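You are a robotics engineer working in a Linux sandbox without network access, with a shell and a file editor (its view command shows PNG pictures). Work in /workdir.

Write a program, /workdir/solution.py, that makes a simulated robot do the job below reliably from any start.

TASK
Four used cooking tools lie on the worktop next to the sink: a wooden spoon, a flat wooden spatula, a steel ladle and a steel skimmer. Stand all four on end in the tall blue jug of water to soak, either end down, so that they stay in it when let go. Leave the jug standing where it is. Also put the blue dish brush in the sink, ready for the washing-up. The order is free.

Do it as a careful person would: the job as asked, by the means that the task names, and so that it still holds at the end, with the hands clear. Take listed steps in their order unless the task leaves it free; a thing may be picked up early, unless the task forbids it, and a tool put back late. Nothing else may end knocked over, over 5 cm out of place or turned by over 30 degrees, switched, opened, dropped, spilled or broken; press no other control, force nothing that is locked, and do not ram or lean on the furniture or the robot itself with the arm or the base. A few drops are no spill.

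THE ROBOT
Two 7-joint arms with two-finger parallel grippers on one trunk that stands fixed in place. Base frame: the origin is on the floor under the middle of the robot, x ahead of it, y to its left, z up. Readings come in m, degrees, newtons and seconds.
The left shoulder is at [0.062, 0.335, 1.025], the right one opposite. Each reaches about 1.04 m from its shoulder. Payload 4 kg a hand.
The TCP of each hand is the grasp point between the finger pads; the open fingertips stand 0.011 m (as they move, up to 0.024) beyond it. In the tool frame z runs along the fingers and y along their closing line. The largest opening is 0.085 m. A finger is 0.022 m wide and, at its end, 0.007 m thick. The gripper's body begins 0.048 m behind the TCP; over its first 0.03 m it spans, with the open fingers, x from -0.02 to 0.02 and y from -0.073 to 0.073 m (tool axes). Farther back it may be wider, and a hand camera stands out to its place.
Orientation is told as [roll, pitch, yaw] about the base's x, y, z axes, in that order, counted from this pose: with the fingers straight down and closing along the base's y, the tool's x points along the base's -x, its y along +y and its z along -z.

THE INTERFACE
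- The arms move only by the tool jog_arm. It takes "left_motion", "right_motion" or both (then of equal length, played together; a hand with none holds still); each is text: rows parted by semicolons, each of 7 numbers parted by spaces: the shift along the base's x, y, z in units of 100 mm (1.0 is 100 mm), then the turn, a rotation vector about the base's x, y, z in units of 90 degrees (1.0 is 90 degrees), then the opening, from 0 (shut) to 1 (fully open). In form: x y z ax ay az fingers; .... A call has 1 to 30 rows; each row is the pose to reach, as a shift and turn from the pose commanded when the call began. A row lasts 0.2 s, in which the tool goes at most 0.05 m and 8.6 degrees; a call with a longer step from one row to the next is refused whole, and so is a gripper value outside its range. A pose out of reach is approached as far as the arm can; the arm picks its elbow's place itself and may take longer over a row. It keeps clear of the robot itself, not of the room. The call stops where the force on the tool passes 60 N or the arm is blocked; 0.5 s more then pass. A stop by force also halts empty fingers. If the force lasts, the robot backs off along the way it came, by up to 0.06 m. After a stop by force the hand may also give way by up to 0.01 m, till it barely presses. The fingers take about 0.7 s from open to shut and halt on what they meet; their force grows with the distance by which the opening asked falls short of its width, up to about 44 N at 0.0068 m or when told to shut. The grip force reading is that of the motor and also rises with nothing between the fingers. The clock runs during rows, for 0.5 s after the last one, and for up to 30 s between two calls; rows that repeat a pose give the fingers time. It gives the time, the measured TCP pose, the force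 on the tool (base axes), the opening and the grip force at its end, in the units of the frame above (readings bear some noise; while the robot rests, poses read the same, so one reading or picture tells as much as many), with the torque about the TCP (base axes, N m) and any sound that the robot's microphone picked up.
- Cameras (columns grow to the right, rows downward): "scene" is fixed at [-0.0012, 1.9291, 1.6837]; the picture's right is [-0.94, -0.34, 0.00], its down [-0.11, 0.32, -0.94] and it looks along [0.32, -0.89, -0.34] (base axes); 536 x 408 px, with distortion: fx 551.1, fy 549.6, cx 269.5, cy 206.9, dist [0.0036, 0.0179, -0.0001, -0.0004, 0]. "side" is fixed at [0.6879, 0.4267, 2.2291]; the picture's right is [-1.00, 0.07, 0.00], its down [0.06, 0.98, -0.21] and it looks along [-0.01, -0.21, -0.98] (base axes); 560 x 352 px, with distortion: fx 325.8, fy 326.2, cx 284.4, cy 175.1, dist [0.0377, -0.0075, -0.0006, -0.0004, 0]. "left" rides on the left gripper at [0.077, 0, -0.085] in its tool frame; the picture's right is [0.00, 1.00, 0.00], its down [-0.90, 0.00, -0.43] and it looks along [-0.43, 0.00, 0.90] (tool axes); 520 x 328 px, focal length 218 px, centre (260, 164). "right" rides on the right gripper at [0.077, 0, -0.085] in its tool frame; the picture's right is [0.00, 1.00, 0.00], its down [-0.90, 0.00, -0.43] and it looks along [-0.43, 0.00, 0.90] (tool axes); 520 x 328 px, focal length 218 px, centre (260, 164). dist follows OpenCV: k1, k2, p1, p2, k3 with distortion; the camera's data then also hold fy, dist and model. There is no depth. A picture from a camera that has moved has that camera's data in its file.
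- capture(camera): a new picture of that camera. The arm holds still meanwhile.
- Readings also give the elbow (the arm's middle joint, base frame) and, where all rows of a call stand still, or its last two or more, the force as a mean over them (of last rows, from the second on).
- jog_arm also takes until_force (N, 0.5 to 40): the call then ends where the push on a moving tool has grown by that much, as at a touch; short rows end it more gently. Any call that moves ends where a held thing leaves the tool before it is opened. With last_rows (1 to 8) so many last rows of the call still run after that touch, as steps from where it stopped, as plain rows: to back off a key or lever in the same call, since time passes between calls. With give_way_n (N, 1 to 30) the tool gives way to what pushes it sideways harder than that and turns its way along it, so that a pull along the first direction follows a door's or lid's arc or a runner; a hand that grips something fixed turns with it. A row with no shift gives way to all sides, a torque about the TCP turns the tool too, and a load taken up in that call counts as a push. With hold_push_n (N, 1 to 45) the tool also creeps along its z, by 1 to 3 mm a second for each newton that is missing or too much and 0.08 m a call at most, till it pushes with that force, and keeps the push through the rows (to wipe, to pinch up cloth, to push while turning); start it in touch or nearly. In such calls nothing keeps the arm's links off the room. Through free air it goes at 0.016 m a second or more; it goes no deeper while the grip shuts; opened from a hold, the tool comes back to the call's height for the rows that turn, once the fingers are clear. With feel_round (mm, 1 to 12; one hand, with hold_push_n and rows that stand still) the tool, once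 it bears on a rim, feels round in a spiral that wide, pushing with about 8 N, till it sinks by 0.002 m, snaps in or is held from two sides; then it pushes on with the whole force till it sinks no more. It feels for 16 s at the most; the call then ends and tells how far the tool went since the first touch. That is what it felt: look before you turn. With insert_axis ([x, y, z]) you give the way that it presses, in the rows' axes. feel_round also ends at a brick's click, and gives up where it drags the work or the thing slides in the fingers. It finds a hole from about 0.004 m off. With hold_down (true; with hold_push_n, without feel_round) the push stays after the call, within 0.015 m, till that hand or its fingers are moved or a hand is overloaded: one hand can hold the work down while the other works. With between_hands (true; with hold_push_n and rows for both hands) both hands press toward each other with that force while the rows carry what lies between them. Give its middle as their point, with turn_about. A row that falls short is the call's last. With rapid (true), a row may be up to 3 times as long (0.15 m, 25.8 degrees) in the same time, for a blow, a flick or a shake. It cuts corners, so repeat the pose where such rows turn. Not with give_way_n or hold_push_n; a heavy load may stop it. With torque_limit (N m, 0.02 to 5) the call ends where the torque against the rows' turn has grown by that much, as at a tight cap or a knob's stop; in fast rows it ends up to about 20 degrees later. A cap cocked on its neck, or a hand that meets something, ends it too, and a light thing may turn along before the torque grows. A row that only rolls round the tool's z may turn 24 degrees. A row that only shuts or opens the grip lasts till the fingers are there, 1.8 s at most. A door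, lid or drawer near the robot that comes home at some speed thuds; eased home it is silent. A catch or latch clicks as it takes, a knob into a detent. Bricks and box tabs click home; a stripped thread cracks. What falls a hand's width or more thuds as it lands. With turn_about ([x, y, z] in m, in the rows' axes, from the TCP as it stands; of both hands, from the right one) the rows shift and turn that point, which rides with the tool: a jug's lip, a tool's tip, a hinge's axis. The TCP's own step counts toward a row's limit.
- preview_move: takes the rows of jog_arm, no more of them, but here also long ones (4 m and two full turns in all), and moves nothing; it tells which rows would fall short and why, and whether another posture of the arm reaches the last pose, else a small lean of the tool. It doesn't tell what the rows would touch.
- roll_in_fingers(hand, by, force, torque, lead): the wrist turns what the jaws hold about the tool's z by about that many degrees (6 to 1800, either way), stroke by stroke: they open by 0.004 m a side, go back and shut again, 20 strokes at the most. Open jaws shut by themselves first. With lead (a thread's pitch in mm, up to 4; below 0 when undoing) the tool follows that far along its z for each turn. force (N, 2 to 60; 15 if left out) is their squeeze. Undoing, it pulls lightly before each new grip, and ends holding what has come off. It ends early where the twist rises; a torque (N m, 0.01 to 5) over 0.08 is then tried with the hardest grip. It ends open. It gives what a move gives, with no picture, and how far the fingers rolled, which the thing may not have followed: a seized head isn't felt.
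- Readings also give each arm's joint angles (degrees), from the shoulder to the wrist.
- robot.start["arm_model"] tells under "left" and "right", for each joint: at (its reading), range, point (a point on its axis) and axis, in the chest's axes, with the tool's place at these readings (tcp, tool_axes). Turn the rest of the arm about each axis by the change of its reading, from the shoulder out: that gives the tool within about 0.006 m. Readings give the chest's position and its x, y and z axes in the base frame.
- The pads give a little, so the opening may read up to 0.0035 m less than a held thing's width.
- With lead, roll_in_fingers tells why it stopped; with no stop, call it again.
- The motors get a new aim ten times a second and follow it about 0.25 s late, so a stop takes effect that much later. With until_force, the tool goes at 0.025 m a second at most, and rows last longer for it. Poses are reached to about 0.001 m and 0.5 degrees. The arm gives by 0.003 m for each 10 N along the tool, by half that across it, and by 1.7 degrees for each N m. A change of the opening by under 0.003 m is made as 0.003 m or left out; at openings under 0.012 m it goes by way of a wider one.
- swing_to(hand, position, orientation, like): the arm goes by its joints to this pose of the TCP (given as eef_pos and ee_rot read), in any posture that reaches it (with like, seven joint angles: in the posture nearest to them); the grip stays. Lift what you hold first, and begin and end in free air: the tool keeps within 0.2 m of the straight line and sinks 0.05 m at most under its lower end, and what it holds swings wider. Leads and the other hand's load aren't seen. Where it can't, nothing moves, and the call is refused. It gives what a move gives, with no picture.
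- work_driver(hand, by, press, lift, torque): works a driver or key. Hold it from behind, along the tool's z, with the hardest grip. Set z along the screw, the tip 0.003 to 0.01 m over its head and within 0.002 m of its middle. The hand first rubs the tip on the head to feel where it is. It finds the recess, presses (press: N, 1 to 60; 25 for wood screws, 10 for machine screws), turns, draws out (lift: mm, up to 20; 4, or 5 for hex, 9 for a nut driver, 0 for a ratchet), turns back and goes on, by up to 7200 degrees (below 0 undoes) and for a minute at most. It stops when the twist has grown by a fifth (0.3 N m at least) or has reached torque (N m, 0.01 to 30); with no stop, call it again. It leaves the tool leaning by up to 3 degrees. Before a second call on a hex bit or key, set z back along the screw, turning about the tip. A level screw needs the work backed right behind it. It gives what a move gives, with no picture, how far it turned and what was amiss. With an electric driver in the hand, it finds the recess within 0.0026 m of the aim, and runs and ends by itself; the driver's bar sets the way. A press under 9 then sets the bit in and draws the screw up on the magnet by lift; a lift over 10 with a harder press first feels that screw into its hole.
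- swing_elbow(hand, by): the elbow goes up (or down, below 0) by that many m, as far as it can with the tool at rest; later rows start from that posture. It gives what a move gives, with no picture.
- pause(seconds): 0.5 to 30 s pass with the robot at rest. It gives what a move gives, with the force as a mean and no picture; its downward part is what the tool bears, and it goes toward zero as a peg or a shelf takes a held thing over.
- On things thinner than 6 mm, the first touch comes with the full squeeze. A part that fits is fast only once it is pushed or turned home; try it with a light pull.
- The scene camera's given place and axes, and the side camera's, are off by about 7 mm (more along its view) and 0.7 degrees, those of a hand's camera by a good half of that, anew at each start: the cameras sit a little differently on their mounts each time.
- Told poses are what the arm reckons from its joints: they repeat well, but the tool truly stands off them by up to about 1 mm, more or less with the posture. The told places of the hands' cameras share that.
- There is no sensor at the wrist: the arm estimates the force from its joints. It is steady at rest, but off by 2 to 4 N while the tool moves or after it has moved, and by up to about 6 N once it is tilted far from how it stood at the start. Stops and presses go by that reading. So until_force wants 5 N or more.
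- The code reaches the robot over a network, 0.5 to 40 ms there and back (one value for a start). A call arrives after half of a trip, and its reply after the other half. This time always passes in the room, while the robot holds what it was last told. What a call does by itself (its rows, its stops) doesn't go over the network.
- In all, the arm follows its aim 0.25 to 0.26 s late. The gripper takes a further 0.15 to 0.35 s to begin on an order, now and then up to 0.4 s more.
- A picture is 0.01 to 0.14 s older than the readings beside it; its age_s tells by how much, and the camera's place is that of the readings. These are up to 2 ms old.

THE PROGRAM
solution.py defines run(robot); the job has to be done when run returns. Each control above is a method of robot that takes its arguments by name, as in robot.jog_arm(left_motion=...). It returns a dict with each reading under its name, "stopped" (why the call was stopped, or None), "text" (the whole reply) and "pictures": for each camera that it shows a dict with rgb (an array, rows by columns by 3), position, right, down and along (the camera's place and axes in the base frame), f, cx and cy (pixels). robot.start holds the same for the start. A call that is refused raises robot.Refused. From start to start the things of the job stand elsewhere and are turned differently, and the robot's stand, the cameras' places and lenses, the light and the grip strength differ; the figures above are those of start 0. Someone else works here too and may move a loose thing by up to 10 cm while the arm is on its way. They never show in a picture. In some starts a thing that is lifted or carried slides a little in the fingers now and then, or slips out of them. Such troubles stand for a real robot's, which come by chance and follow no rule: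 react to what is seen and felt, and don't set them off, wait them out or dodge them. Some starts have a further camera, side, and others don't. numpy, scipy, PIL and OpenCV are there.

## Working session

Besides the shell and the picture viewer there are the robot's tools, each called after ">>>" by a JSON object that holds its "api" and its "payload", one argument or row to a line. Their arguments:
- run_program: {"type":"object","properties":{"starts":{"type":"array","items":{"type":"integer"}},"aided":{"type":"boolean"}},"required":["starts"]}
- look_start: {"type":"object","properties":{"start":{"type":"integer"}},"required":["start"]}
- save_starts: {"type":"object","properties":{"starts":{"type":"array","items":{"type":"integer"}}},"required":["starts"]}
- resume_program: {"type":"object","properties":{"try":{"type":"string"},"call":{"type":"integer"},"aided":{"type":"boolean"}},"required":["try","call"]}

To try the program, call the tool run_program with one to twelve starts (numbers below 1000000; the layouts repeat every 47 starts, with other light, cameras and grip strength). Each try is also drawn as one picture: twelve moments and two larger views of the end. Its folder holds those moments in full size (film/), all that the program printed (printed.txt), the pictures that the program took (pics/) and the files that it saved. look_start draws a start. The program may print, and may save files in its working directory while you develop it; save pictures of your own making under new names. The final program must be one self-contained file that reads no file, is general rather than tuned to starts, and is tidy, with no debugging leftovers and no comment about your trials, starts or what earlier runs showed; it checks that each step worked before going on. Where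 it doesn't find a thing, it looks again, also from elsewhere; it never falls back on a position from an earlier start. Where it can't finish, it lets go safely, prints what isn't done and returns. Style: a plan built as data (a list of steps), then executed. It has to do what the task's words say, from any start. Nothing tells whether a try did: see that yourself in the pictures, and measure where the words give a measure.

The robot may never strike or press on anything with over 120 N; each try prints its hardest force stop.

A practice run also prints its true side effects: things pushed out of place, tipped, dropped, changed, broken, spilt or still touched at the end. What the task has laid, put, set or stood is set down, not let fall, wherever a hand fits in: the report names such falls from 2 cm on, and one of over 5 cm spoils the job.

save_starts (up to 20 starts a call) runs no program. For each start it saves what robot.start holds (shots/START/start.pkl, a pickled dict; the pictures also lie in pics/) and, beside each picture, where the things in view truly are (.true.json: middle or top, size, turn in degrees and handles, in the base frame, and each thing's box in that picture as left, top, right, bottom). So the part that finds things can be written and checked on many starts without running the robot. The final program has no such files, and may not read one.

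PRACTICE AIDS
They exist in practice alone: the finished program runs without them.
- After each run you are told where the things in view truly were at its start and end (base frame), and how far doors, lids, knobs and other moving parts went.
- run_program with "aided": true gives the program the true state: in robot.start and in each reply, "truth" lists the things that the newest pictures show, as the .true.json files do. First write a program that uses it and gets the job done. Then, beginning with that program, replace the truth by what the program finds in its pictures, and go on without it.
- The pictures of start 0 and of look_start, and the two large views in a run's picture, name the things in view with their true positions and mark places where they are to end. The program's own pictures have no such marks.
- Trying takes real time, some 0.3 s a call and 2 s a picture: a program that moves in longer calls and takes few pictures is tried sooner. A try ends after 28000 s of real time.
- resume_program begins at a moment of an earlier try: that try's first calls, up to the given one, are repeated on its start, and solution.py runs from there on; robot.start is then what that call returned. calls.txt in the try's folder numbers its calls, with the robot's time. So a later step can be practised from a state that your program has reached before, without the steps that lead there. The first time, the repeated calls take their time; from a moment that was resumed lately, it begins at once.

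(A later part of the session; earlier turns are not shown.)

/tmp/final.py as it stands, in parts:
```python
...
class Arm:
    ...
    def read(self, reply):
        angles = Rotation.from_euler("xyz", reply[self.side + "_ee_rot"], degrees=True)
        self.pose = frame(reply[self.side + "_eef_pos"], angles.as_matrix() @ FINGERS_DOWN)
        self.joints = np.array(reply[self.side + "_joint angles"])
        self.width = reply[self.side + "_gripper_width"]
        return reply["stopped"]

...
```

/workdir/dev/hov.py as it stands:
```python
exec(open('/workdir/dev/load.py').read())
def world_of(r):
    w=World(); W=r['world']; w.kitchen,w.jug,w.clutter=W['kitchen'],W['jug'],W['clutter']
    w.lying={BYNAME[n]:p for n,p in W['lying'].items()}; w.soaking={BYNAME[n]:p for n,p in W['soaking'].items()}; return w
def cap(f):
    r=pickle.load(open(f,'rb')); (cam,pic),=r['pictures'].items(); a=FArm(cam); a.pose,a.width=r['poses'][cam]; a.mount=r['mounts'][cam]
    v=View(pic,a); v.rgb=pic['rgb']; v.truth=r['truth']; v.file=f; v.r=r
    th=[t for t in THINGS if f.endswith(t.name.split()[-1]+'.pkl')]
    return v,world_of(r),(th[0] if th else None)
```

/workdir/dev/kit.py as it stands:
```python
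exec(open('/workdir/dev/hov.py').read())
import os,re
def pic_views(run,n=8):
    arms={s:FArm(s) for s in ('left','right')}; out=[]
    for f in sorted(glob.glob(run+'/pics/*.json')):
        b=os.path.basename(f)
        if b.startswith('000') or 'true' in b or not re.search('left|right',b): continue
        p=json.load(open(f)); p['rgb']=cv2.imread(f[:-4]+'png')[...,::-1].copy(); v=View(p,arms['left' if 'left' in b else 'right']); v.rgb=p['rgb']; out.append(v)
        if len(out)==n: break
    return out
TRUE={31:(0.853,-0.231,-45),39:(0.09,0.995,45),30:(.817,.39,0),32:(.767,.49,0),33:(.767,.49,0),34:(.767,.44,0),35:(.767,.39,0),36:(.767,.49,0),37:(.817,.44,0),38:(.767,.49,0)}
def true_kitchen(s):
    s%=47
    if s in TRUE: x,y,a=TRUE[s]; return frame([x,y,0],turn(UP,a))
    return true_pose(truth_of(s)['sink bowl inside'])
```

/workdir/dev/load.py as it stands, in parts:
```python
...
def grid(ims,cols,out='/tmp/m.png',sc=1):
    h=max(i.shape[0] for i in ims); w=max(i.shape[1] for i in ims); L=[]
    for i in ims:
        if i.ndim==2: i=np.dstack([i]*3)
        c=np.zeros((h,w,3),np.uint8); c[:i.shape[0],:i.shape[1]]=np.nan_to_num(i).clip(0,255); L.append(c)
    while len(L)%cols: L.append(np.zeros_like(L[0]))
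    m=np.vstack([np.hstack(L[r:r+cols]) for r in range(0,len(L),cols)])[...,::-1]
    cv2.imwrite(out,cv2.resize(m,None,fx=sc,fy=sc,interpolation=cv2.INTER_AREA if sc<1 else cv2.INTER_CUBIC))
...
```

>>> {"api": "run_program", "payload": {
  "starts": [77,79,80,81,82,83,84,85,188,197,199,101],
  "aided": true
}}

```text
start 77: the program ran to its end; ended at 790 s after 354 calls; force stops 0; side effects: none; picture: runs/045_start77/film.png
truly, at the start (base frame, m): wooden spoon middle [0.717, -0.022, 0.904], turned 0.0 degrees; enamel jug middle [0.922, -0.318, 0.995], turned -76.0 degrees; wooden spatula middle [0.607, -0.077, 0.904], turned 0.0 degrees; ladle middle [0.725, -0.399, 0.913], turned 158.0 degrees; skimmer middle [0.627, -0.358, 0.902], turned 0.0 degrees; dish brush middle [0.803, -0.055, 0.92], turned -80.0 degrees; sink bowl inside top [0.817, 0.39, 0.73], turned -90.0 degrees
truly, at the end (base frame, m): wooden spoon middle [0.919, -0.289, 1.055], turned -70.0 degrees; enamel jug middle [0.922, -0.318, 0.995], turned -76.0 degrees; wooden spatula middle [0.928, -0.299, 1.057], turned -141.0 degrees; ladle middle [0.941, -0.297, 1.051], turned -102.0 degrees; skimmer middle [0.919, -0.267, 1.062], turned -66.0 degrees; dish brush middle [0.809, 0.344, 0.75], turned -49.0 degrees; sink bowl inside top [0.817, 0.39, 0.73], turned -90.0 degrees
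truly, parts that move: tap lever turns from 0 (shut) to 40 (open) degrees: -0 at the start, -0 to -0 on the way, -0 at the end; tap spout turns from 0 (shut) to 60 (open) degrees: 0 at the start, 0 to 0 on the way, 0 at the end
calls 354 pics 87 t 790.1 troubles: {'spatula slipped out of fingers': 3, 'there is no way to take spatula': 1, 'skimmer slipped out of fingers': 2, 'skimmer is not where it was': 1}

start 79: the program ran to its end; ended at 464 s after 209 calls; force stops 0; side effects: none; picture: runs/045_start79/film.png
truly, at the start (base frame, m): wooden spoon middle [0.667, 0.078, 0.904], turned 0.0 degrees; enamel jug middle [0.913, -0.109, 0.995], turned 132.0 degrees; wooden spatula middle [0.557, 0.023, 0.904], turned 0.0 degrees; ladle middle [0.675, -0.299, 0.913], turned 158.0 degrees; skimmer middle [0.577, -0.258, 0.902], turned 0.0 degrees; dish brush middle [0.747, 0.107, 0.92], turned -92.0 degrees; sink bowl inside top [0.767, 0.49, 0.73], turned -90.0 degrees
truly, at the end (base frame, m): wooden spoon middle [0.937, -0.126, 1.053], turned -65.0 degrees; enamel jug middle [0.914, -0.109, 0.995], turned 132.0 degrees; wooden spatula middle [0.957, -0.119, 1.055], turned -78.0 degrees; ladle middle [0.945, -0.108, 1.051], turned -36.0 degrees; skimmer middle [0.952, -0.141, 1.062], turned -75.0 degrees; dish brush middle [0.763, 0.415, 0.75], turned -30.0 degrees; sink bowl inside top [0.767, 0.49, 0.73], turned -90.0 degrees
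truly, parts that move: tap lever turns from 0 (shut) to 40 (open) degrees: -0 at the start, -0 to -0 on the way, -0 at the end; tap spout turns from 0 (shut) to 60 (open) degrees: 0 at the start, 0 to 0 on the way, 0 at the end
calls 209 pics 49 t 463.9 troubles: {'skimmer slipped out of fingers': 1}

start 80: the program ran to its end; ended at 428 s after 185 calls; force stops 0; side effects: none; picture: runs/045_start80/film.png
truly, at the start (base frame, m): wooden spoon middle [0.667, 0.078, 0.904], turned 0.0 degrees; enamel jug middle [0.903, -0.328, 0.995], turned 23.0 degrees; wooden spatula middle [0.557, 0.023, 0.904], turned 0.0 degrees; ladle middle [0.675, -0.299, 0.913], turned 158.0 degrees; skimmer middle [0.577, -0.258, 0.902], turned 0.0 degrees; dish brush middle [0.784, 0.057, 0.92], turned -83.0 degrees; sink bowl inside top [0.767, 0.49, 0.73], turned -90.0 degrees
truly, at the end (base frame, m): wooden spoon middle [0.884, -0.362, 1.05], turned -123.0 degrees; enamel jug middle [0.903, -0.328, 0.995], turned 23.0 degrees; wooden spatula middle [0.908, -0.342, 1.056], turned -93.0 degrees; ladle middle [0.9, -0.323, 1.051], turned -57.0 degrees; skimmer middle [0.899, -0.352, 1.066], turned -85.0 degrees; dish brush middle [0.764, 0.412, 0.75], turned -33.0 degrees; sink bowl inside top [0.767, 0.49, 0.73], turned -90.0 degrees
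truly, parts that move: tap lever turns from 0 (shut) to 40 (open) degrees: -0 at the start, -0 to -0 on the way, -0 at the end; tap spout turns from 0 (shut) to 60 (open) degrees: 0 at the start, 0 to 0 on the way, 0 at the end
calls 185 pics 43 t 427.7 troubles: {}

start 81: the program ran to its end; ended at 643 s after 305 calls; force stops 0; side effects: dish brush tipped; picture: runs/045_start81/film.png
truly, at the start (base frame, m): wooden spoon middle [0.667, 0.028, 0.904], turned 0.0 degrees; enamel jug middle [0.984, -0.313, 0.995], turned 14.0 degrees; wooden spatula middle [0.557, -0.027, 0.904], turned 0.0 degrees; ladle middle [0.675, -0.349, 0.913], turned 158.0 degrees; skimmer middle [0.577, -0.308, 0.902], turned 0.0 degrees; dish brush middle [0.802, -0.037, 0.92], turned -97.0 degrees; sink bowl inside top [0.767, 0.44, 0.73], turned -90.0 degrees
truly, at the end (base frame, m): wooden spoon middle [0.959, -0.326, 1.055], turned -154.0 degrees; enamel jug middle [0.979, -0.31, 0.995], turned 20.0 degrees; wooden spatula middle [0.943, -0.342, 1.055], turned -13.0 degrees; ladle middle [0.967, -0.341, 1.052], turned -167.0 degrees; skimmer middle [0.983, -0.332, 1.064], turned -169.0 degrees; dish brush middle [0.938, 0.18, 0.916], turned -58.0 degrees; sink bowl inside top [0.767, 0.44, 0.73], turned -90.0 degrees
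truly, parts that move: tap lever turns from 0 (shut) to 40 (open) degrees: -0 at the start, -0 to -0 on the way, -0 at the end; tap spout turns from 0 (shut) to 60 (open) degrees: 0 at the start, 0 to 0 on the way, 0 at the end
Not done: put the dish brush in the sink (the fingers missed the dish brush).
calls 305 pics 75 t 642.5 troubles: {'dish brush is not where it was': 1, 'dish brush slipped out of fingers': 1, 'fingers missed dish brush': 8, 'skimmer slipped out of fingers': 1}

start 82: the program ran to its end; ended at 382 s after 165 calls; force stops 0; side effects: none; picture: runs/045_start82/film.png
truly, at the start (base frame, m): wooden spoon middle [0.667, -0.022, 0.904], turned 0.0 degrees; enamel jug middle [0.942, -0.335, 0.995], turned -94.0 degrees; wooden spatula middle [0.557, -0.077, 0.904], turned 0.0 degrees; ladle middle [0.675, -0.399, 0.913], turned 158.0 degrees; skimmer middle [0.577, -0.358, 0.902], turned 0.0 degrees; dish brush middle [0.881, -0.116, 0.92], turned -168.0 degrees; sink bowl inside top [0.767, 0.39, 0.73], turned -90.0 degrees
truly, at the end (base frame, m): wooden spoon middle [0.958, -0.309, 1.051], turned -130.0 degrees; enamel jug middle [0.942, -0.335, 0.995], turned -94.0 degrees; wooden spatula middle [0.969, -0.304, 1.053], turned -61.0 degrees; ladle middle [0.954, -0.336, 1.053], turned -133.0 degrees; skimmer middle [0.938, -0.336, 1.062], turned -157.0 degrees; dish brush middle [0.806, 0.399, 0.75], turned -122.0 degrees; sink bowl inside top [0.767, 0.39, 0.73], turned -90.0 degrees
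truly, parts that move: tap lever turns from 0 (shut) to 40 (open) degrees: -0 at the start, -0 to -0 on the way, -0 at the end; tap spout turns from 0 (shut) to 60 (open) degrees: 0 at the start, 0 to 0 on the way, 0 at the end; sink unit cupboard door turns from 0 (shut) to 94 (open) degrees: 0 at the start, 0 to 0 on the way, 0 at the end
calls 165 pics 39 t 382.0 troubles: {}

start 83: the program ran to its end; ended at 420 s after 183 calls; force stops 0; side effects: none; picture: runs/045_start83/film.png
truly, at the start (base frame, m): wooden spoon middle [0.667, 0.078, 0.904], turned 0.0 degrees; enamel jug middle [0.903, -0.25, 0.995], turned -157.0 degrees; wooden spatula middle [0.557, 0.023, 0.904], turned 0.0 degrees; ladle middle [0.675, -0.299, 0.913], turned 158.0 degrees; skimmer middle [0.577, -0.258, 0.902], turned 0.0 degrees; dish brush middle [0.88, 0.125, 0.921], turned -75.0 degrees; sink bowl inside top [0.767, 0.49, 0.73], turned -90.0 degrees
truly, at the end (base frame, m): wooden spoon middle [0.932, -0.244, 1.053], turned -111.0 degrees; enamel jug middle [0.903, -0.25, 0.995], turned -157.0 degrees; wooden spatula middle [0.954, -0.241, 1.054], turned -78.0 degrees; ladle middle [0.943, -0.257, 1.052], turned -117.0 degrees; skimmer middle [0.931, -0.266, 1.062], turned -117.0 degrees; dish brush middle [0.766, 0.409, 0.75], turned -35.0 degrees; sink bowl inside top [0.767, 0.49, 0.73], turned -90.0 degrees
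truly, parts that move: tap lever turns from 0 (shut) to 40 (open) degrees: -0 at the start, -0 to -0 on the way, -0 at the end; tap spout turns from 0 (shut) to 60 (open) degrees: 0 at the start, 0 to 0 on the way, 0 at the end; sink unit cupboard door turns from 0 (shut) to 94 (open) degrees: 0 at the start, 0 to 0 on the way, 0 at the end
calls 183 pics 42 t 420.0 troubles: {}

start 84: the program ran to its end; ended at 487 s after 205 calls; force stops 0; side effects: none; picture: runs/045_start84/film.png
truly, at the start (base frame, m): wooden spoon middle [0.717, 0.028, 0.904], turned 0.0 degrees; enamel jug middle [0.956, -0.297, 0.995], turned -41.0 degrees; wooden spatula middle [0.607, -0.027, 0.904], turned 0.0 degrees; ladle middle [0.725, -0.349, 0.913], turned 158.0 degrees; skimmer middle [0.627, -0.308, 0.902], turned 0.0 degrees; dish brush middle [0.997, -0.079, 0.92], turned -178.0 degrees; sink bowl inside top [0.817, 0.44, 0.73], turned -90.0 degrees
truly, at the end (base frame, m): wooden spoon middle [0.938, -0.291, 1.054], turned -120.0 degrees; enamel jug middle [0.956, -0.297, 0.995], turned -40.0 degrees; wooden spatula middle [0.965, -0.296, 1.059], turned -109.0 degrees; ladle middle [0.961, -0.277, 1.051], turned -53.0 degrees; skimmer middle [0.938, -0.308, 1.062], turned -135.0 degrees; dish brush middle [0.816, 0.407, 0.75], turned 120.0 degrees; sink bowl inside top [0.817, 0.44, 0.73], turned -90.0 degrees
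truly, parts that move: tap lever turns from 0 (shut) to 40 (open) degrees: -0 at the start, -0 to -0 on the way, -0 at the end; tap spout turns from 0 (shut) to 60 (open) degrees: 0 at the start, 0 to 0 on the way, 0 at the end; sink unit cupboard door turns from 0 (shut) to 94 (open) degrees: 0 at the start, 0 to 0 on the way, 0 at the end
calls 205 pics 44 t 487.0 troubles: {}

start 85: the program ran to its end; ended at 526 s after 241 calls; force stops 0; side effects: none; picture: runs/045_start85/film.png
truly, at the start (base frame, m): wooden spoon middle [0.667, 0.078, 0.904], turned 0.0 degrees; enamel jug middle [0.993, -0.125, 0.995], turned 54.0 degrees; wooden spatula middle [0.557, 0.023, 0.904], turned 0.0 degrees; ladle middle [0.675, -0.299, 0.913], turned 158.0 degrees; skimmer middle [0.577, -0.258, 0.902], turned 0.0 degrees; dish brush middle [0.856, 0.026, 0.92], turned 88.0 degrees; sink bowl inside top [0.767, 0.49, 0.73], turned -90.0 degrees
truly, at the end (base frame, m): wooden spoon middle [0.983, -0.137, 1.052], turned -39.0 degrees; enamel jug middle [0.993, -0.125, 0.995], turned 54.0 degrees; wooden spatula middle [0.999, -0.126, 1.055], turned -40.0 degrees; ladle middle [0.978, -0.12, 1.051], turned 3.0 degrees; skimmer middle [1.006, -0.146, 1.062], turned -45.0 degrees; dish brush middle [0.764, 0.45, 0.75], turned -148.0 degrees; sink bowl inside top [0.767, 0.49, 0.73], turned -90.0 degrees
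truly, parts that move: tap lever turns from 0 (shut) to 40 (open) degrees: -0 at the start, -0 to -0 on the way, -0 at the end; tap spout turns from 0 (shut) to 60 (open) degrees: 0 at the start, 0 to 0 on the way, 0 at the end; right sink unit sink cupboard door turns from 0 (shut) to 94 (open) degrees: 0 at the start, 0 to 0 on the way, 0 at the end; sink unit cupboard door turns from 0 (shut) to 94 (open) degrees: 0 at the start, 0 to 0 on the way, 0 at the end
calls 241 pics 57 t 526.0 troubles: {'spatula slipped out of fingers': 1, 'skimmer slipped out of fingers': 1}

start 188: the program ran to its end; ended at 520 s after 214 calls; force stops 0; side effects: none; picture: runs/045_start188/film.png
truly, at the start (base frame, m): wooden spoon middle [0.667, 0.228, 0.904], turned 0.0 degrees; enamel jug middle [1.03, -0.081, 0.995], turned 43.0 degrees; wooden spatula middle [0.557, 0.173, 0.904], turned 0.0 degrees; ladle middle [0.675, -0.149, 0.913], turned 158.0 degrees; skimmer middle [0.577, -0.108, 0.902], turned 0.0 degrees; dish brush middle [0.838, 0.209, 0.92], turned -104.0 degrees; sink bowl inside top [0.767, 0.64, 0.73], turned -90.0 degrees
truly, at the end (base frame, m): wooden spoon middle [1.032, -0.091, 1.054], turned -14.0 degrees; enamel jug middle [1.03, -0.082, 0.995], turned 43.0 degrees; wooden spatula middle [1.028, -0.083, 1.054], turned -9.0 degrees; ladle middle [1.003, -0.075, 1.051], turned 29.0 degrees; skimmer middle [1.02, -0.083, 1.065], turned -7.0 degrees; dish brush middle [0.771, 0.597, 0.75], turned -49.0 degrees; sink bowl inside top [0.767, 0.64, 0.73], turned -90.0 degrees
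truly, parts that move: tap lever turns from 0 (shut) to 40 (open) degrees: -0 at the start, -0 to -0 on the way, -0 at the end; tap spout turns from 0 (shut) to 60 (open) degrees: 0 at the start, 0 to 0 on the way, 0 at the end
calls 214 pics 48 t 520.3 troubles: {'there is no way to take spatula': 1, 'spatula is not where it was': 1}

start 197: the program ran to its end; ended at 399 s after 173 calls; force stops 0; side effects: none; picture: runs/045_start197/film.png
truly, at the start (base frame, m): wooden spoon middle [0.527, -0.487, 0.904], turned -45.0 degrees; enamel jug middle [0.515, -0.882, 0.995], turned 79.0 degrees; wooden spatula middle [0.41, -0.448, 0.904], turned -45.0 degrees; ladle middle [0.267, -0.759, 0.913], turned 113.0 degrees; skimmer middle [0.226, -0.661, 0.902], turned -45.0 degrees; dish brush middle [0.637, -0.616, 0.92], turned -122.0 degrees; sink bowl inside top [0.889, -0.266, 0.73], turned -135.0 degrees
truly, at the end (base frame, m): wooden spoon middle [0.515, -0.896, 1.054], turned -131.0 degrees; enamel jug middle [0.515, -0.882, 0.995], turned 79.0 degrees; wooden spatula middle [0.515, -0.931, 1.053], turned 180.0 degrees; ladle middle [0.535, -0.895, 1.052], turned -76.0 degrees; skimmer middle [0.525, -0.883, 1.062], turned -78.0 degrees; dish brush middle [0.796, -0.348, 0.75], turned 120.0 degrees; sink bowl inside top [0.889, -0.266, 0.73], turned -135.0 degrees
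truly, parts that move: tap lever turns from 0 (shut) to 40 (open) degrees: -0 at the start, -0 to -0 on the way, -0 at the end; tap spout turns from 0 (shut) to 60 (open) degrees: 0 at the start, 0 to 0 on the way, 0 at the end; right sink unit sink cupboard door turns from 0 (shut) to 94 (open) degrees: 0 at the start, 0 to 0 on the way, 0 at the end; sink unit cupboard door turns from 0 (shut) to 94 (open) degrees: 0 at the start, 0 to 0 on the way, 0 at the end
calls 173 pics 41 t 399.1 troubles: {'dish brush is not where it was': 1}

start 199: the program ran to its end; ended at 407 s after 171 calls; force stops 0; side effects: dish brush was let fall 2 cm into its place; picture: runs/045_start199/film.png
truly, at the start (base frame, m): wooden spoon middle [0.562, -0.381, 0.904], turned -45.0 degrees; enamel jug middle [0.656, -0.777, 0.995], turned 129.0 degrees; wooden spatula middle [0.445, -0.342, 0.904], turned -45.0 degrees; ladle middle [0.302, -0.653, 0.913], turned 113.0 degrees; skimmer middle [0.261, -0.555, 0.902], turned -45.0 degrees; dish brush middle [0.632, -0.583, 0.92], turned -118.0 degrees; sink bowl inside top [0.924, -0.161, 0.73], turned -135.0 degrees
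truly, at the end (base frame, m): wooden spoon middle [0.678, -0.794, 1.053], turned -60.0 degrees; enamel jug middle [0.656, -0.777, 0.995], turned 129.0 degrees; wooden spatula middle [0.692, -0.78, 1.054], turned 145.0 degrees; ladle middle [0.695, -0.794, 1.052], turned -49.0 degrees; skimmer middle [0.695, -0.806, 1.066], turned -65.0 degrees; dish brush middle [0.863, -0.216, 0.75], turned 166.0 degrees; sink bowl inside top [0.924, -0.161, 0.73], turned -135.0 degrees
truly, parts that move: tap lever turns from 0 (shut) to 40 (open) degrees: -0 at the start, -0 to -0 on the way, -0 at the end; tap spout turns from 0 (shut) to 60 (open) degrees: 0 at the start, 0 to 0 on the way, 0 at the end
calls 171 pics 39 t 407.2 troubles: {}

start 101: the program ran to its end; ended at 394 s after 176 calls; force stops 0; side effects: none; picture: runs/045_start101/film.png
truly, at the start (base frame, m): wooden spoon middle [0.488, 0.527, 0.904], turned 45.0 degrees; enamel jug middle [0.852, 0.518, 0.995], turned -70.0 degrees; wooden spatula middle [0.449, 0.41, 0.904], turned 45.0 degrees; ladle middle [0.759, 0.266, 0.913], turned -157.0 degrees; skimmer middle [0.661, 0.225, 0.902], turned 45.0 degrees; dish brush middle [0.74, 0.643, 0.92], turned 54.0 degrees; sink bowl inside top [0.267, 0.889, 0.73], turned -45.0 degrees
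truly, at the end (base frame, m): wooden spoon middle [0.847, 0.55, 1.053], turned -67.0 degrees; enamel jug middle [0.852, 0.518, 0.995], turned -70.0 degrees; wooden spatula middle [0.873, 0.536, 1.056], turned -114.0 degrees; ladle middle [0.856, 0.562, 1.051], turned -11.0 degrees; skimmer middle [0.853, 0.516, 1.063], turned -91.0 degrees; dish brush middle [0.351, 0.797, 0.75], turned 61.0 degrees; sink bowl inside top [0.267, 0.889, 0.73], turned -45.0 degrees
truly, parts that move: tap lever turns from 0 (shut) to 40 (open) degrees: -0 at the start, -0 to -0 on the way, -0 at the end; tap spout turns from 0 (shut) to 60 (open) degrees: 0 at the start, 0 to 0 on the way, 0 at the end; sink unit cupboard door turns from 0 (shut) to 94 (open) degrees: 0 at the start, 0 to 0 on the way, 0 at the end
calls 176 pics 39 t 394.0 troubles: {}
```

```bash
cd /workdir && sed -n 1,100p runs/045_start81/log.txt | cut -c1-200; ls runs/045_start81 | head -50
```

```text
  10    20 p4     kitchen [-2.9  2.6 -0.3] 1.0s
  10    20 p4     jug [ -2.6  -5.9 -38. ] c0.67
  18    36 p8     jug [  2.2  -2.4 -38. ] c0.69
  18    36 p8     lying brush search [ 3. -0.  0.] yaw0 tilt0 c0.57 1.1s
  18    36 p8     lying spatula search [-1.  1.  2.] yaw0 tilt89 c0.52 1.4s
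  18    36 p8     lying spoon search [-1.  2. -1.] yaw-0 tilt91 c0.48 1.4s
  18    36 p8     lying ladle search [ 2. -1.  0.] yaw1 tilt90 c0.38 1.8s
  18    36 p8     lying skimmer search [-1.  1.  0.] yaw0 tilt90 c0.29 1.9s
  18    36 p8     move brush left [ 0.16  1.   20.   24.    0.  ]  1.0s
  21    55 p9     lying brush search [ 2. -1.  0.] yaw0 tilt0 c0.61 0.6s
  21    55 p9     move brush left [ 0.16  1.   20.   24.    0.  ]  1.0s
  24    61 p10     (truth: dish brush [0.802, -0.037, 0.92] -> [0.8, 0.024, 0.92] -98.0 4 )
  24    61 p10    still False [-59. -10.   0.] yaw-1 tilt4
  24    61 p10  TROUBLE in advance the dish brush is not where it was
  24    61 p10    move brush left [ 0.16  1.   20.   24.    0.  ]  0.9s
  27    66 p11    lying brush search [ 3. -2.  0.] yaw-1 tilt4 c0.59 0.6s
  27    66 p11    move brush left [ 0.16  1.   10.   24.    0.  ]  0.7s
  30    71 p12    still True [ 3. -2.  0.] yaw-1 tilt4
  32    77 p12    felt [-2.  0.  8.] [-1.3, 1.4, 1.3]
  34    80 p12    taken w 0.0164 44.7
  35    82 p12     stop swing_to stopped (left hand): the held thing left the tool; the commanded pose is now the measured 
  35    82 p12  TROUBLE in advance the dish brush slipped out of the fingers
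  36    84 p12  SEARCH brush
  45   102 p16    jug [  2.3  -2.2 -38. ] c0.54
  45   102 p16    lying brush search [-9.  2. -6.] yaw1 tilt147 c0.35 2.4s
  45   102 p16    move brush left [ 0.16  1.   20.   24.    0.  ]  0.3s
  49   118 p17    lying brush search [ 8.  1. -6.] yaw-1 tilt147 c0.43 0.7s
  49   118 p17    move brush left [ 0.16  1.   10.   24.    0.  ]  0.3s
  52   122 p18    still True [ 8.  1. -6.] yaw-1 tilt147
  54   127 p18    felt [-1. -0.  8.] [-1.8, 0.5, 1.9]
  55   129 p18     stop jog_arm stopped in row 3 (left hand): the held thing left the tool; the commanded pose is now the 
  56   130 p18  TROUBLE in advance the fingers missed the dish brush
  57   133 p18    move brush left [ 0.16  1.   10.   24.    0.  ]  0.3s
  60   136 p19     (truth: dish brush [0.853, 0.152, 0.914] -> [0.875, 0.16, 0.914] -81.0 167 )
  60   136 p19    lying brush search None  0.8s
  60   136 p19  advance brush False
  60   136 p19  SEARCH brush
  69   156 p23    jug [  2.1  -1.8 -38. ] c0.54
  69   156 p23    lying brush search [-2.  7. -6.] yaw9 tilt167 c0.38 2.6s
  69   156 p23    move brush left [ 0.16  1.   10.   24.    0.  ]  0.3s
  72   168 p24    lying brush search None  1.1s
  72   168 p24    move brush left [ 0.16  1.   10.   24.    0.  ]  0.3s
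  75   172 p25    still True [-2.  7. -6.] yaw9 tilt167
  77   178 p25    felt [-1.  1.  8.] [-1.3, 1.0, 1.3]
  79   182 p25  TROUBLE in advance the fingers missed the dish brush
  80   184 p25    move brush left [ 0.16  1.   10.   24.    0.  ]  0.3s
  83   187 p26     (truth: dish brush [0.875, 0.16, 0.914] -> [0.881, 0.16, 0.913] -80.0 170 )
  83   187 p26    lying brush search [ 9.  5. -7.] yaw5 tilt170 c0.39 1.0s
  83   187 p26    move brush left [ 0.16  1.   20.   24.    0.  ]  0.3s
  86   192 p27    still True [ 9.  5. -7.] yaw5 tilt170
  88   197 p27    felt [-1.  1.  8.] [-1.1, 0.8, 1.6]
  90   201 p27  TROUBLE in advance the fingers missed the dish brush
  91   202 p27    move brush left [ 0.16  1.   20.   24.    0.  ]  0.4s
  94   206 p28     (truth: dish brush [0.881, 0.16, 0.913] -> [0.891, 0.162, 0.914] -76.0 170 )
  94   206 p28    lying brush search [ 5.  6. -6.] yaw5 tilt170 c0.38 1.0s
  94   206 p28    move brush left [ 0.16  1.   20.   24.    0.  ]  0.3s
  97   211 p29    still True [ 5.  6. -6.] yaw5 tilt170
  99   216 p29    felt [-2. -0.  8.] [-1.3, 1.6, 1.1]
 101   220 p29  TROUBLE in advance the fingers missed the dish brush
 102   221 p29    move brush left [ 0.16  1.   20.   24.    0.  ]  0.3s
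 105   224 p30     (truth: dish brush [0.891, 0.162, 0.914] -> [0.899, 0.164, 0.914] -72.0 170 )
 105   224 p30    lying brush search [ 5.  5. -6.] yaw4 tilt170 c0.40 0.9s
 105   224 p30    move brush left [ 0.16  1.   30.   24.    0.  ]  0.4s
 108   228 p31    still True [ 5.  5. -6.] yaw4 tilt170
 110   234 p31    felt [-1. -0.  8.] [-1.7, 0.7, 0.6]
 112   238 p31  TROUBLE in advance the fingers missed the dish brush
 113   239 p31    move brush left [ 0.16  1.   30.   24.    0.  ]  0.4s
 116   243 p32     (truth: dish brush [0.899, 0.164, 0.914] -> [0.909, 0.166, 0.914] -69.0 170 )
 116   243 p32     (truth: sponge [1.0, 0.05, 0.916] -> [1.012, 0.048, 0.916] None None )
 116   243 p32    lying brush search [ 4.  5. -6.] yaw4 tilt170 c0.38 1.0s
 116   243 p32    move brush left [ 0.16  1.   30.   24.    0.  ]  0.3s
 119   247 p33    still True [ 4.  5. -6.] yaw4 tilt170
 121   253 p33    felt [-1. -0.  8.] [-0.9, -0.3, 0.8]
 123   257 p33  TROUBLE in advance the fingers missed the dish brush
 124   258 p33    move brush left [ 0.16  1.   30.   24.    0.  ]  0.3s
 127   262 p34     (truth: dish brush [0.909, 0.166, 0.914] -> [0.916, 0.169, 0.914] -65.0 171 )
 127   262 p34     (truth: sponge [1.012, 0.048, 0.916] -> [1.023, 0.046, 0.916] None None )
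 127   262 p34    lying brush search [ 4.  4. -6.] yaw4 tilt171 c0.37 0.9s
 127   262 p34    move brush left [ 0.16  1.   30.   24.    0.  ]  0.3s
 130   266 p35    still True [ 4.  4. -6.] yaw4 tilt171
 132   272 p35    felt [-1.  1.  8.] [-2.8, 1.1, 0.3]
 134   276 p35  TROUBLE in advance the fingers missed the dish brush
 135   278 p35    move brush left [ 0.16  1.   30.   24.    0.  ]  0.4s
 138   282 p36     (truth: dish brush [0.916, 0.169, 0.914] -> [0.928, 0.175, 0.915] -62.0 167 )
 138   282 p36     (truth: sponge [1.023, 0.046, 0.916] -> [1.029, 0.045, 0.916] None None )
 138   282 p36    lying brush search [ 4.  4. -5.] yaw4 tilt167 c0.40 1.0s
 138   282 p36    move brush left [ 0.16  1.   40.   24.    0.  ]  0.5s
 141   286 p37    still True [ 4.  4. -5.] yaw4 tilt167
 143   292 p37    felt [-1. -0.  8.] [-2.0, -0.6, 0.2]
 145   295 p37  TROUBLE in advance the fingers missed the dish brush
 146   297 p37    move brush left [ 0.16  1.   40.   24.    0.  ]  0.6s
 149   301 p38     (truth: dish brush [0.928, 0.175, 0.915] -> [0.938, 0.18, 0.916] -58.0 171 )
 149   301 p38     (truth: sponge [1.029, 0.045, 0.916] -> [1.038, 0.044, 0.916] None None )
 149   301 p38    lying brush search None  1.0s
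 149   301 p38  advance brush False
 149   301 p38    route 4 [-10.  48. -14.  53. -27.  47.  91.] [-44. -28.  -5. 103. -14.  44.  13.] False 0.0s
 155   313 p39    jug [  1.8  -1.8 -38. ] c0.55
 155   313 p39    move spatula right [0.22 1.   0.   0.   0.  ]  0.3s
 158   321 p40    lying spatula search [-0.  2.  2.] yaw-0 tilt89 c0.58 1.0s
 158   321 p40    move spatula right [0.22 1.   0.   0.   0.  ]  0.3s
calls.txt
cap_001_far.pkl
cap_002_far.pkl
cap_003_far.pkl
cap_004_far.pkl
cap_005_near.pkl
cap_006_near.pkl
cap_007_near.pkl
cap_008_near.pkl
cap_009_look_brush.pkl
cap_010_hover_brush.pkl
cap_011_look_brush.pkl
cap_012_hover_brush.pkl
cap_013_near_brush.pkl
cap_014_near_brush.pkl
cap_015_near_brush.pkl
cap_016_near_brush.pkl
cap_017_look_brush.pkl
cap_018_hover_brush.pkl
cap_019_look_brush.pkl
cap_020_near_brush.pkl
cap_021_near_brush.pkl
cap_022_near_brush.pkl
cap_023_near_brush.pkl
cap_024_look_brush.pkl
cap_025_hover_brush.pkl
cap_026_look_brush.pkl
cap_027_hover_brush.pkl
cap_028_look_brush.pkl
cap_029_hover_brush.pkl
cap_030_look_brush.pkl
cap_031_hover_brush.pkl
cap_032_look_brush.pkl
cap_033_hover_brush.pkl
cap_034_look_brush.pkl
cap_035_hover_brush.pkl
cap_036_look_brush.pkl
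cap_037_hover_brush.pkl
cap_038_look_brush.pkl
cap_039_check_spatula.pkl
cap_040_look_spatula.pkl
cap_041_hover_spatula.pkl
cap_042_stand_spatula.pkl
cap_043_via_spatula.pkl
cap_044_hover_spatula.pkl
cap_045_check_spatula.pkl
cap_046_check_ladle.pkl
cap_047_look_ladle.pkl
cap_048_hover_ladle.pkl
cap_049_stand_ladle.pkl
```

```bash
cd /workdir && sed -n 9,24p runs/045_start199/log.txt | cut -c1-200; awk '$1>=22&&$1<=42' runs/045_start199/raw.txt | cut -c1-200
```

```text
  19    38 p8     lying skimmer search [1. 0. 0.] yaw0 tilt90 c0.33 1.8s
  19    38 p8     move brush right [0.16 1.   0.   0.   0.  ]  0.3s
  21    54 p9     lying brush search [1. 1. 0.] yaw1 tilt0 c0.55 0.6s
  21    54 p9     move brush right [0.16 1.   0.   0.   0.  ]  0.3s
  24    59 p10    still True [1. 1. 0.] yaw1 tilt0
  28    66 p10    taken w 0.016 48.8
  28    66 p10    route 2 [-26.  47.   3.  47.  -2.  86. -91.] [ 12.  55.  -0.  29.   6.  84. 153.] True 0.0s
  34    95 p10    felt [-0.  0. 25.] [-0.7, 1.5, 0.8]
  41   112 p11    in sink True
  41   112 p11  advance brush True
  43   116 p12    jug [ -2.7   1.3 -13. ] c0.63
  43   116 p12    move spatula right [0.22 1.   0.   0.   0.  ]  0.3s
  46   124 p13    lying spatula search [1. 2. 2.] yaw-0 tilt89 c0.67 0.9s
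  46   124 p13    move spatula right [0.22 1.   0.   0.   0.  ]  0.3s
  49   129 p14    still True [1. 2. 2.] yaw-0 tilt89
  51   134 p14    felt [ 0. -0.  6.] [-0.1, 2.0, 0.8]
22 jog_a r n3  [0.6249, -0.5963, 1.08] F [-0.1, 0.6, -0.6] w 0.0484 0.0 [-25  50   2  21  -1 108 -92] | t: 57.4
23 swing r n1  [0.615, -0.612, 0.9817] F [-0.5, 0.6, -0.1] w 0.0484 0.1 [-26  47   2  46  -1  86 -91] | t: 59.3
25 jog_a r n11 6.0 [0.6148, -0.6122, 0.9343] F [0.0, 1.7, 0.3] w 0.0484 0.0 [-26  48   2  53  -2  79 -91] | t: 62.0
26 jog_a r n2 6.0 [0.6141, -0.6114, 0.9321] F [0.6, 0.3, 0.9] w 0.0484 0.0 [-26  48   2  54  -2  78 -91] | t: 63.0
27 jog_a r n3  [0.614, -0.6115, 0.9322] F [0.4, 0.4, 0.9] w 0.016 49.0 [-26  48   2  54  -2  78 -91] | t: 64.7
28 jog_a r n6  [0.6146, -0.612, 0.9765] F [0.0, 1.0, -2.5] w 0.016 48.8 [-26  47   3  47  -2  86 -91] | t: 66.4
29 swing r n1  [0.6994, -0.4793, 1.0074] F [0.2, 0.3, -0.2] w 0.016 48.4 [-12  48   0  42   2  85   1] | t: 71.9
30 swing r n1  [0.7476, -0.3213, 1.0405] F [0.3, 1.3, -1.1] w 0.016 48.6 [ 2 48 -2 35  4 85 92] | t: 77.2
31 swing r n1  [0.7743, -0.2144, 1.002] F [-0.7, 1.4, -2.0] w 0.016 48.8 [ 11  55  -3  28   9  84 153] | t: 80.9
32 jog_a r n30 6.0 [0.8185, -0.2076, 0.8637] F [-0.3, 1.7, -0.2] w 0.016 49.1 [ 11  67  -3  28   9  73 151] | t: 87.5
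33 jog_a r n15 6.0 [0.8242, -0.2062, 0.7948] F [-0.5, 1.4, -0.6] w 0.016 48.5 [ 11  71  -3  31  10  65 150] | t: 91.1
34 jog_a r n30 6.0 [0.8233, -0.2064, 0.7758] F [-0.7, 1.5, 0.8] w 0.016 48.7 [ 11  73  -1  30   8  65 151] | t: 95.2
35 jog_a r n1  [0.8236, -0.2066, 0.7777] F [-0.5, 1.2, -1.1] w 0.016 48.3 [ 11  73  -1  30   8  65 151] | t: 95.9
36 jog_a r n3  [0.8237, -0.2066, 0.7778] F [-0.5, 1.1, -0.4] w 0.048 0.0 [ 11  73  -1  30   8  65 151] | t: 97.6
37 jog_a r n22  [0.7745, -0.2142, 1.0028] F [-0.5, 0.9, -0.7] w 0.048 0.0 [ 11  55  -3  29   8  84 152] | t: 102.5
38 jog_a r n3  [0.7745, -0.2142, 1.0026] F [-0.5, 0.9, -0.3] w 0.0848 0.1 [ 11  55  -3  29   8  84 152] | t: 104.2
39 swing r n1  [0.7717, -0.1499, 0.9909] F [0.2, 2.6, -0.2] w 0.0848 0.1 [16 44  5 57 -5 54 84] | t: 108.3
40 swing r n1  [0.7469, -0.1782, 1.0017] F [0.1, 3.2, -0.8] w 0.0848 0.1 [ 23  32  17  85 -24  24  19] | t: 112.5
42 swing r n1  [0.5171, -0.6812, 1.1624] F [1.9, 2.3, -1.4] w 0.0848 0.0 [-36   6   2 127   1 -31  -1] | t: 116.3
```

```bash
cd /workdir && OMP_NUM_THREADS=1 python3 - <<'EOF'
exec(open('/workdir/dev/kit.py').read())
ims=[]
for n in ('017_look','018_hover','019_look','026_look','027_hover','038_look'):
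    v,w,t=cap('runs/045_start81/cap_%s_brush.pkl'%n); ims.append(v.rgb[30:270,100:420])
grid(ims,3,'/tmp/m.png',2)
EOF
awk '$1>=52&&$1<=57||$1>=75&&$1<=80||$1>=86&&$1<=91' runs/045_start81/raw.txt | cut -c1-160
```

```text
53 jog_a l n11 6.0 [0.8489, 0.1261, 0.9378] F [-0.6, 0.6, -0.5] w 0.0484 0.1 [13 61 -2 31 -2 62 76] | t: 124.9
54 jog_a l n10 6.0 [0.8504, 0.1262, 0.9341] F [-1.8, 0.5, 1.9] w 0.0484 0.1 [13 61 -2 32 -2 61 76] | t: 127.2
55 jog_a l n3  [0.8502, 0.1264, 0.9324] F [-0.7, 0.7, -0.2] w 0.0 32.3 [13 61 -2 32 -2 61 76] | t: 128.7
56 jog_a l n3  [0.8498, 0.1265, 0.9336] F [0.4, 1.2, 3.3] w 0.0484 0.1 [13 61 -2 32 -2 61 76] | t: 130.4
57 jog_a l n9  [0.8093, 0.141, 1.0222] F [-0.4, 0.6, -0.8] w 0.0484 0.1 [12 51 -2 38 -1 66 76] | t: 132.7
76 jog_a l n11 6.0 [0.8634, 0.1243, 0.9377] F [-0.1, 0.3, 1.0] w 0.0484 0.1 [12 66 -1 22 -4 68 80] | t: 175.3
77 jog_a l n10 6.0 [0.8646, 0.1242, 0.9338] F [-1.3, 1.0, 1.3] w 0.0484 0.2 [12 66 -1 21 -4 68 80] | t: 177.8
78 jog_a l n3  [0.8641, 0.1231, 0.9351] F [-0.6, 1.1, 3.0] w 0.0 36.2 [12 65 -1 23 -4 66 80] | t: 179.9
79 jog_a l n3  [0.8646, 0.1236, 0.9339] F [-0.2, 0.9, 0.2] w 0.048 0.1 [12 66 -1 21 -4 67 80] | t: 181.7
80 jog_a l n9  [0.8244, 0.1411, 1.0232] F [-1.2, 1.2, -0.2] w 0.048 0.2 [12 54 -2 30 -3 70 80] | t: 184.0
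87 jog_a l n10 6.0 [0.8736, 0.1365, 0.9393] F [0.1, 0.7, 0.6] w 0.048 0.1 [  8  64  -2  27 -14  62  85] | t: 194.3
88 jog_a l n11 6.0 [0.8738, 0.1366, 0.9348] F [-1.1, 0.8, 1.6] w 0.048 0.1 [  8  64  -2  27 -14  62  84] | t: 196.9
89 jog_a l n3  [0.8741, 0.1361, 0.9359] F [-1.4, 0.1, 3.0] w 0.0 36.2 [  8  65  -2  26 -14  62  84] | t: 198.8
90 jog_a l n3  [0.874, 0.1363, 0.9348] F [0.3, 1.1, 0.3] w 0.0488 0.1 [  8  64  -2  27 -14  62  84] | t: 200.8
91 jog_a l n5  [0.8489, 0.1547, 0.9858] F [-1.7, 0.6, -1.3] w 0.0488 0.0 [  6  57  -3  34 -14  62  85] | t: 202.3
```

View /tmp/m.png

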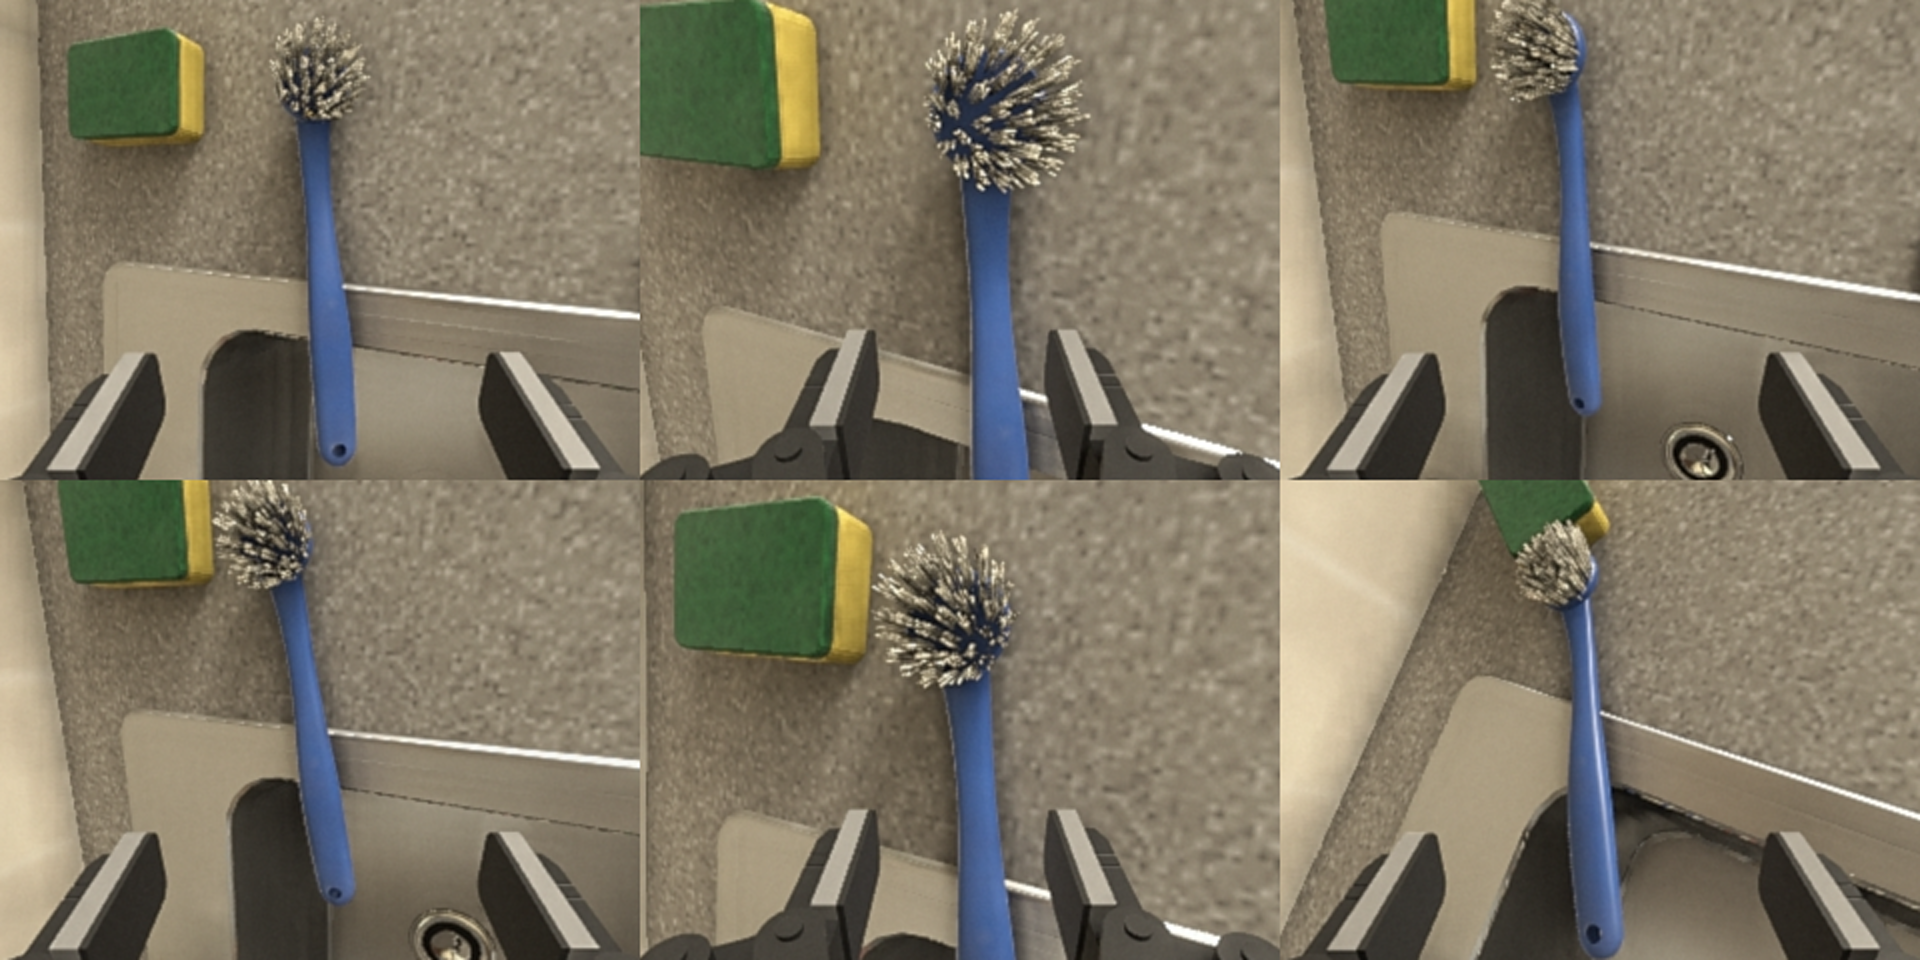

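```bash
cd /workdir && cat > /tmp/b1.py <<'EOF'
import sys
exec(open('/workdir/dev/kit.py').read())
rows=[]
fs=sorted(glob.glob('runs/0[2-4]*_start*/cap_*_look_brush.pkl'))+sorted(glob.glob('runs/0[2-4]*_start*/cap_*_near_brush.pkl'))
for f in fs:
    try: v,w,t=cap(f)
    except Exception as e: continue
    T=v.truth.get('dish brush')
    if T is None or w.kitchen is None or not 0.9<T['centre'][2]<0.935: continue
    rows.append((f,T['tilt']))
import collections
print(len(rows),collections.Counter((f.split('_')[-2],int(t//10*10)) for f,t in rows))
print(sorted({(f.split('/')[1],t) for f,t in rows if t>40}))
pickle.dump(rows,open('/tmp/brows.pkl','wb'))
EOF
OMP_NUM_THREADS=1 python3 /tmp/b1.py
```

```text
267 Counter({('look', 0): 89, ('look', 130): 29, ('near', 100): 28, ('near', 140): 24, ('look', 140): 23, ('look', 100): 19, ('near', 130): 16, ('near', 0): 12, ('near', 160): 8, ('look', 170): 6, ('look', 160): 5, ('look', 90): 4, ('near', 90): 4})
[('023_start73', 142), ('027_start47', 138), ('031_start13', 138), ('031_start9', 138), ('031_start9', 145), ('032_start47', 100), ('032_start47', 138), ('032_start47', 142), ('032_start47', 169), ('033_start9', 96), ('033_start9', 138), ('033_start9', 142), ('033_start9', 145), ('034_start11', 100), ('034_start11', 104), ('035_start9', 104), ('035_start9', 142), ('035_start9', 145), ('036_start11', 100), ('036_start11', 103), ('036_start11', 104), ('037_start11', 100), ('038_start47', 100), ('038_start47', 138), ('038_start47', 142), ('039_start9', 96), ('039_start9', 145), ('045_start81', 147), ('045_start81', 167), ('045_start81', 170), ('045_start81', 171)]
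```

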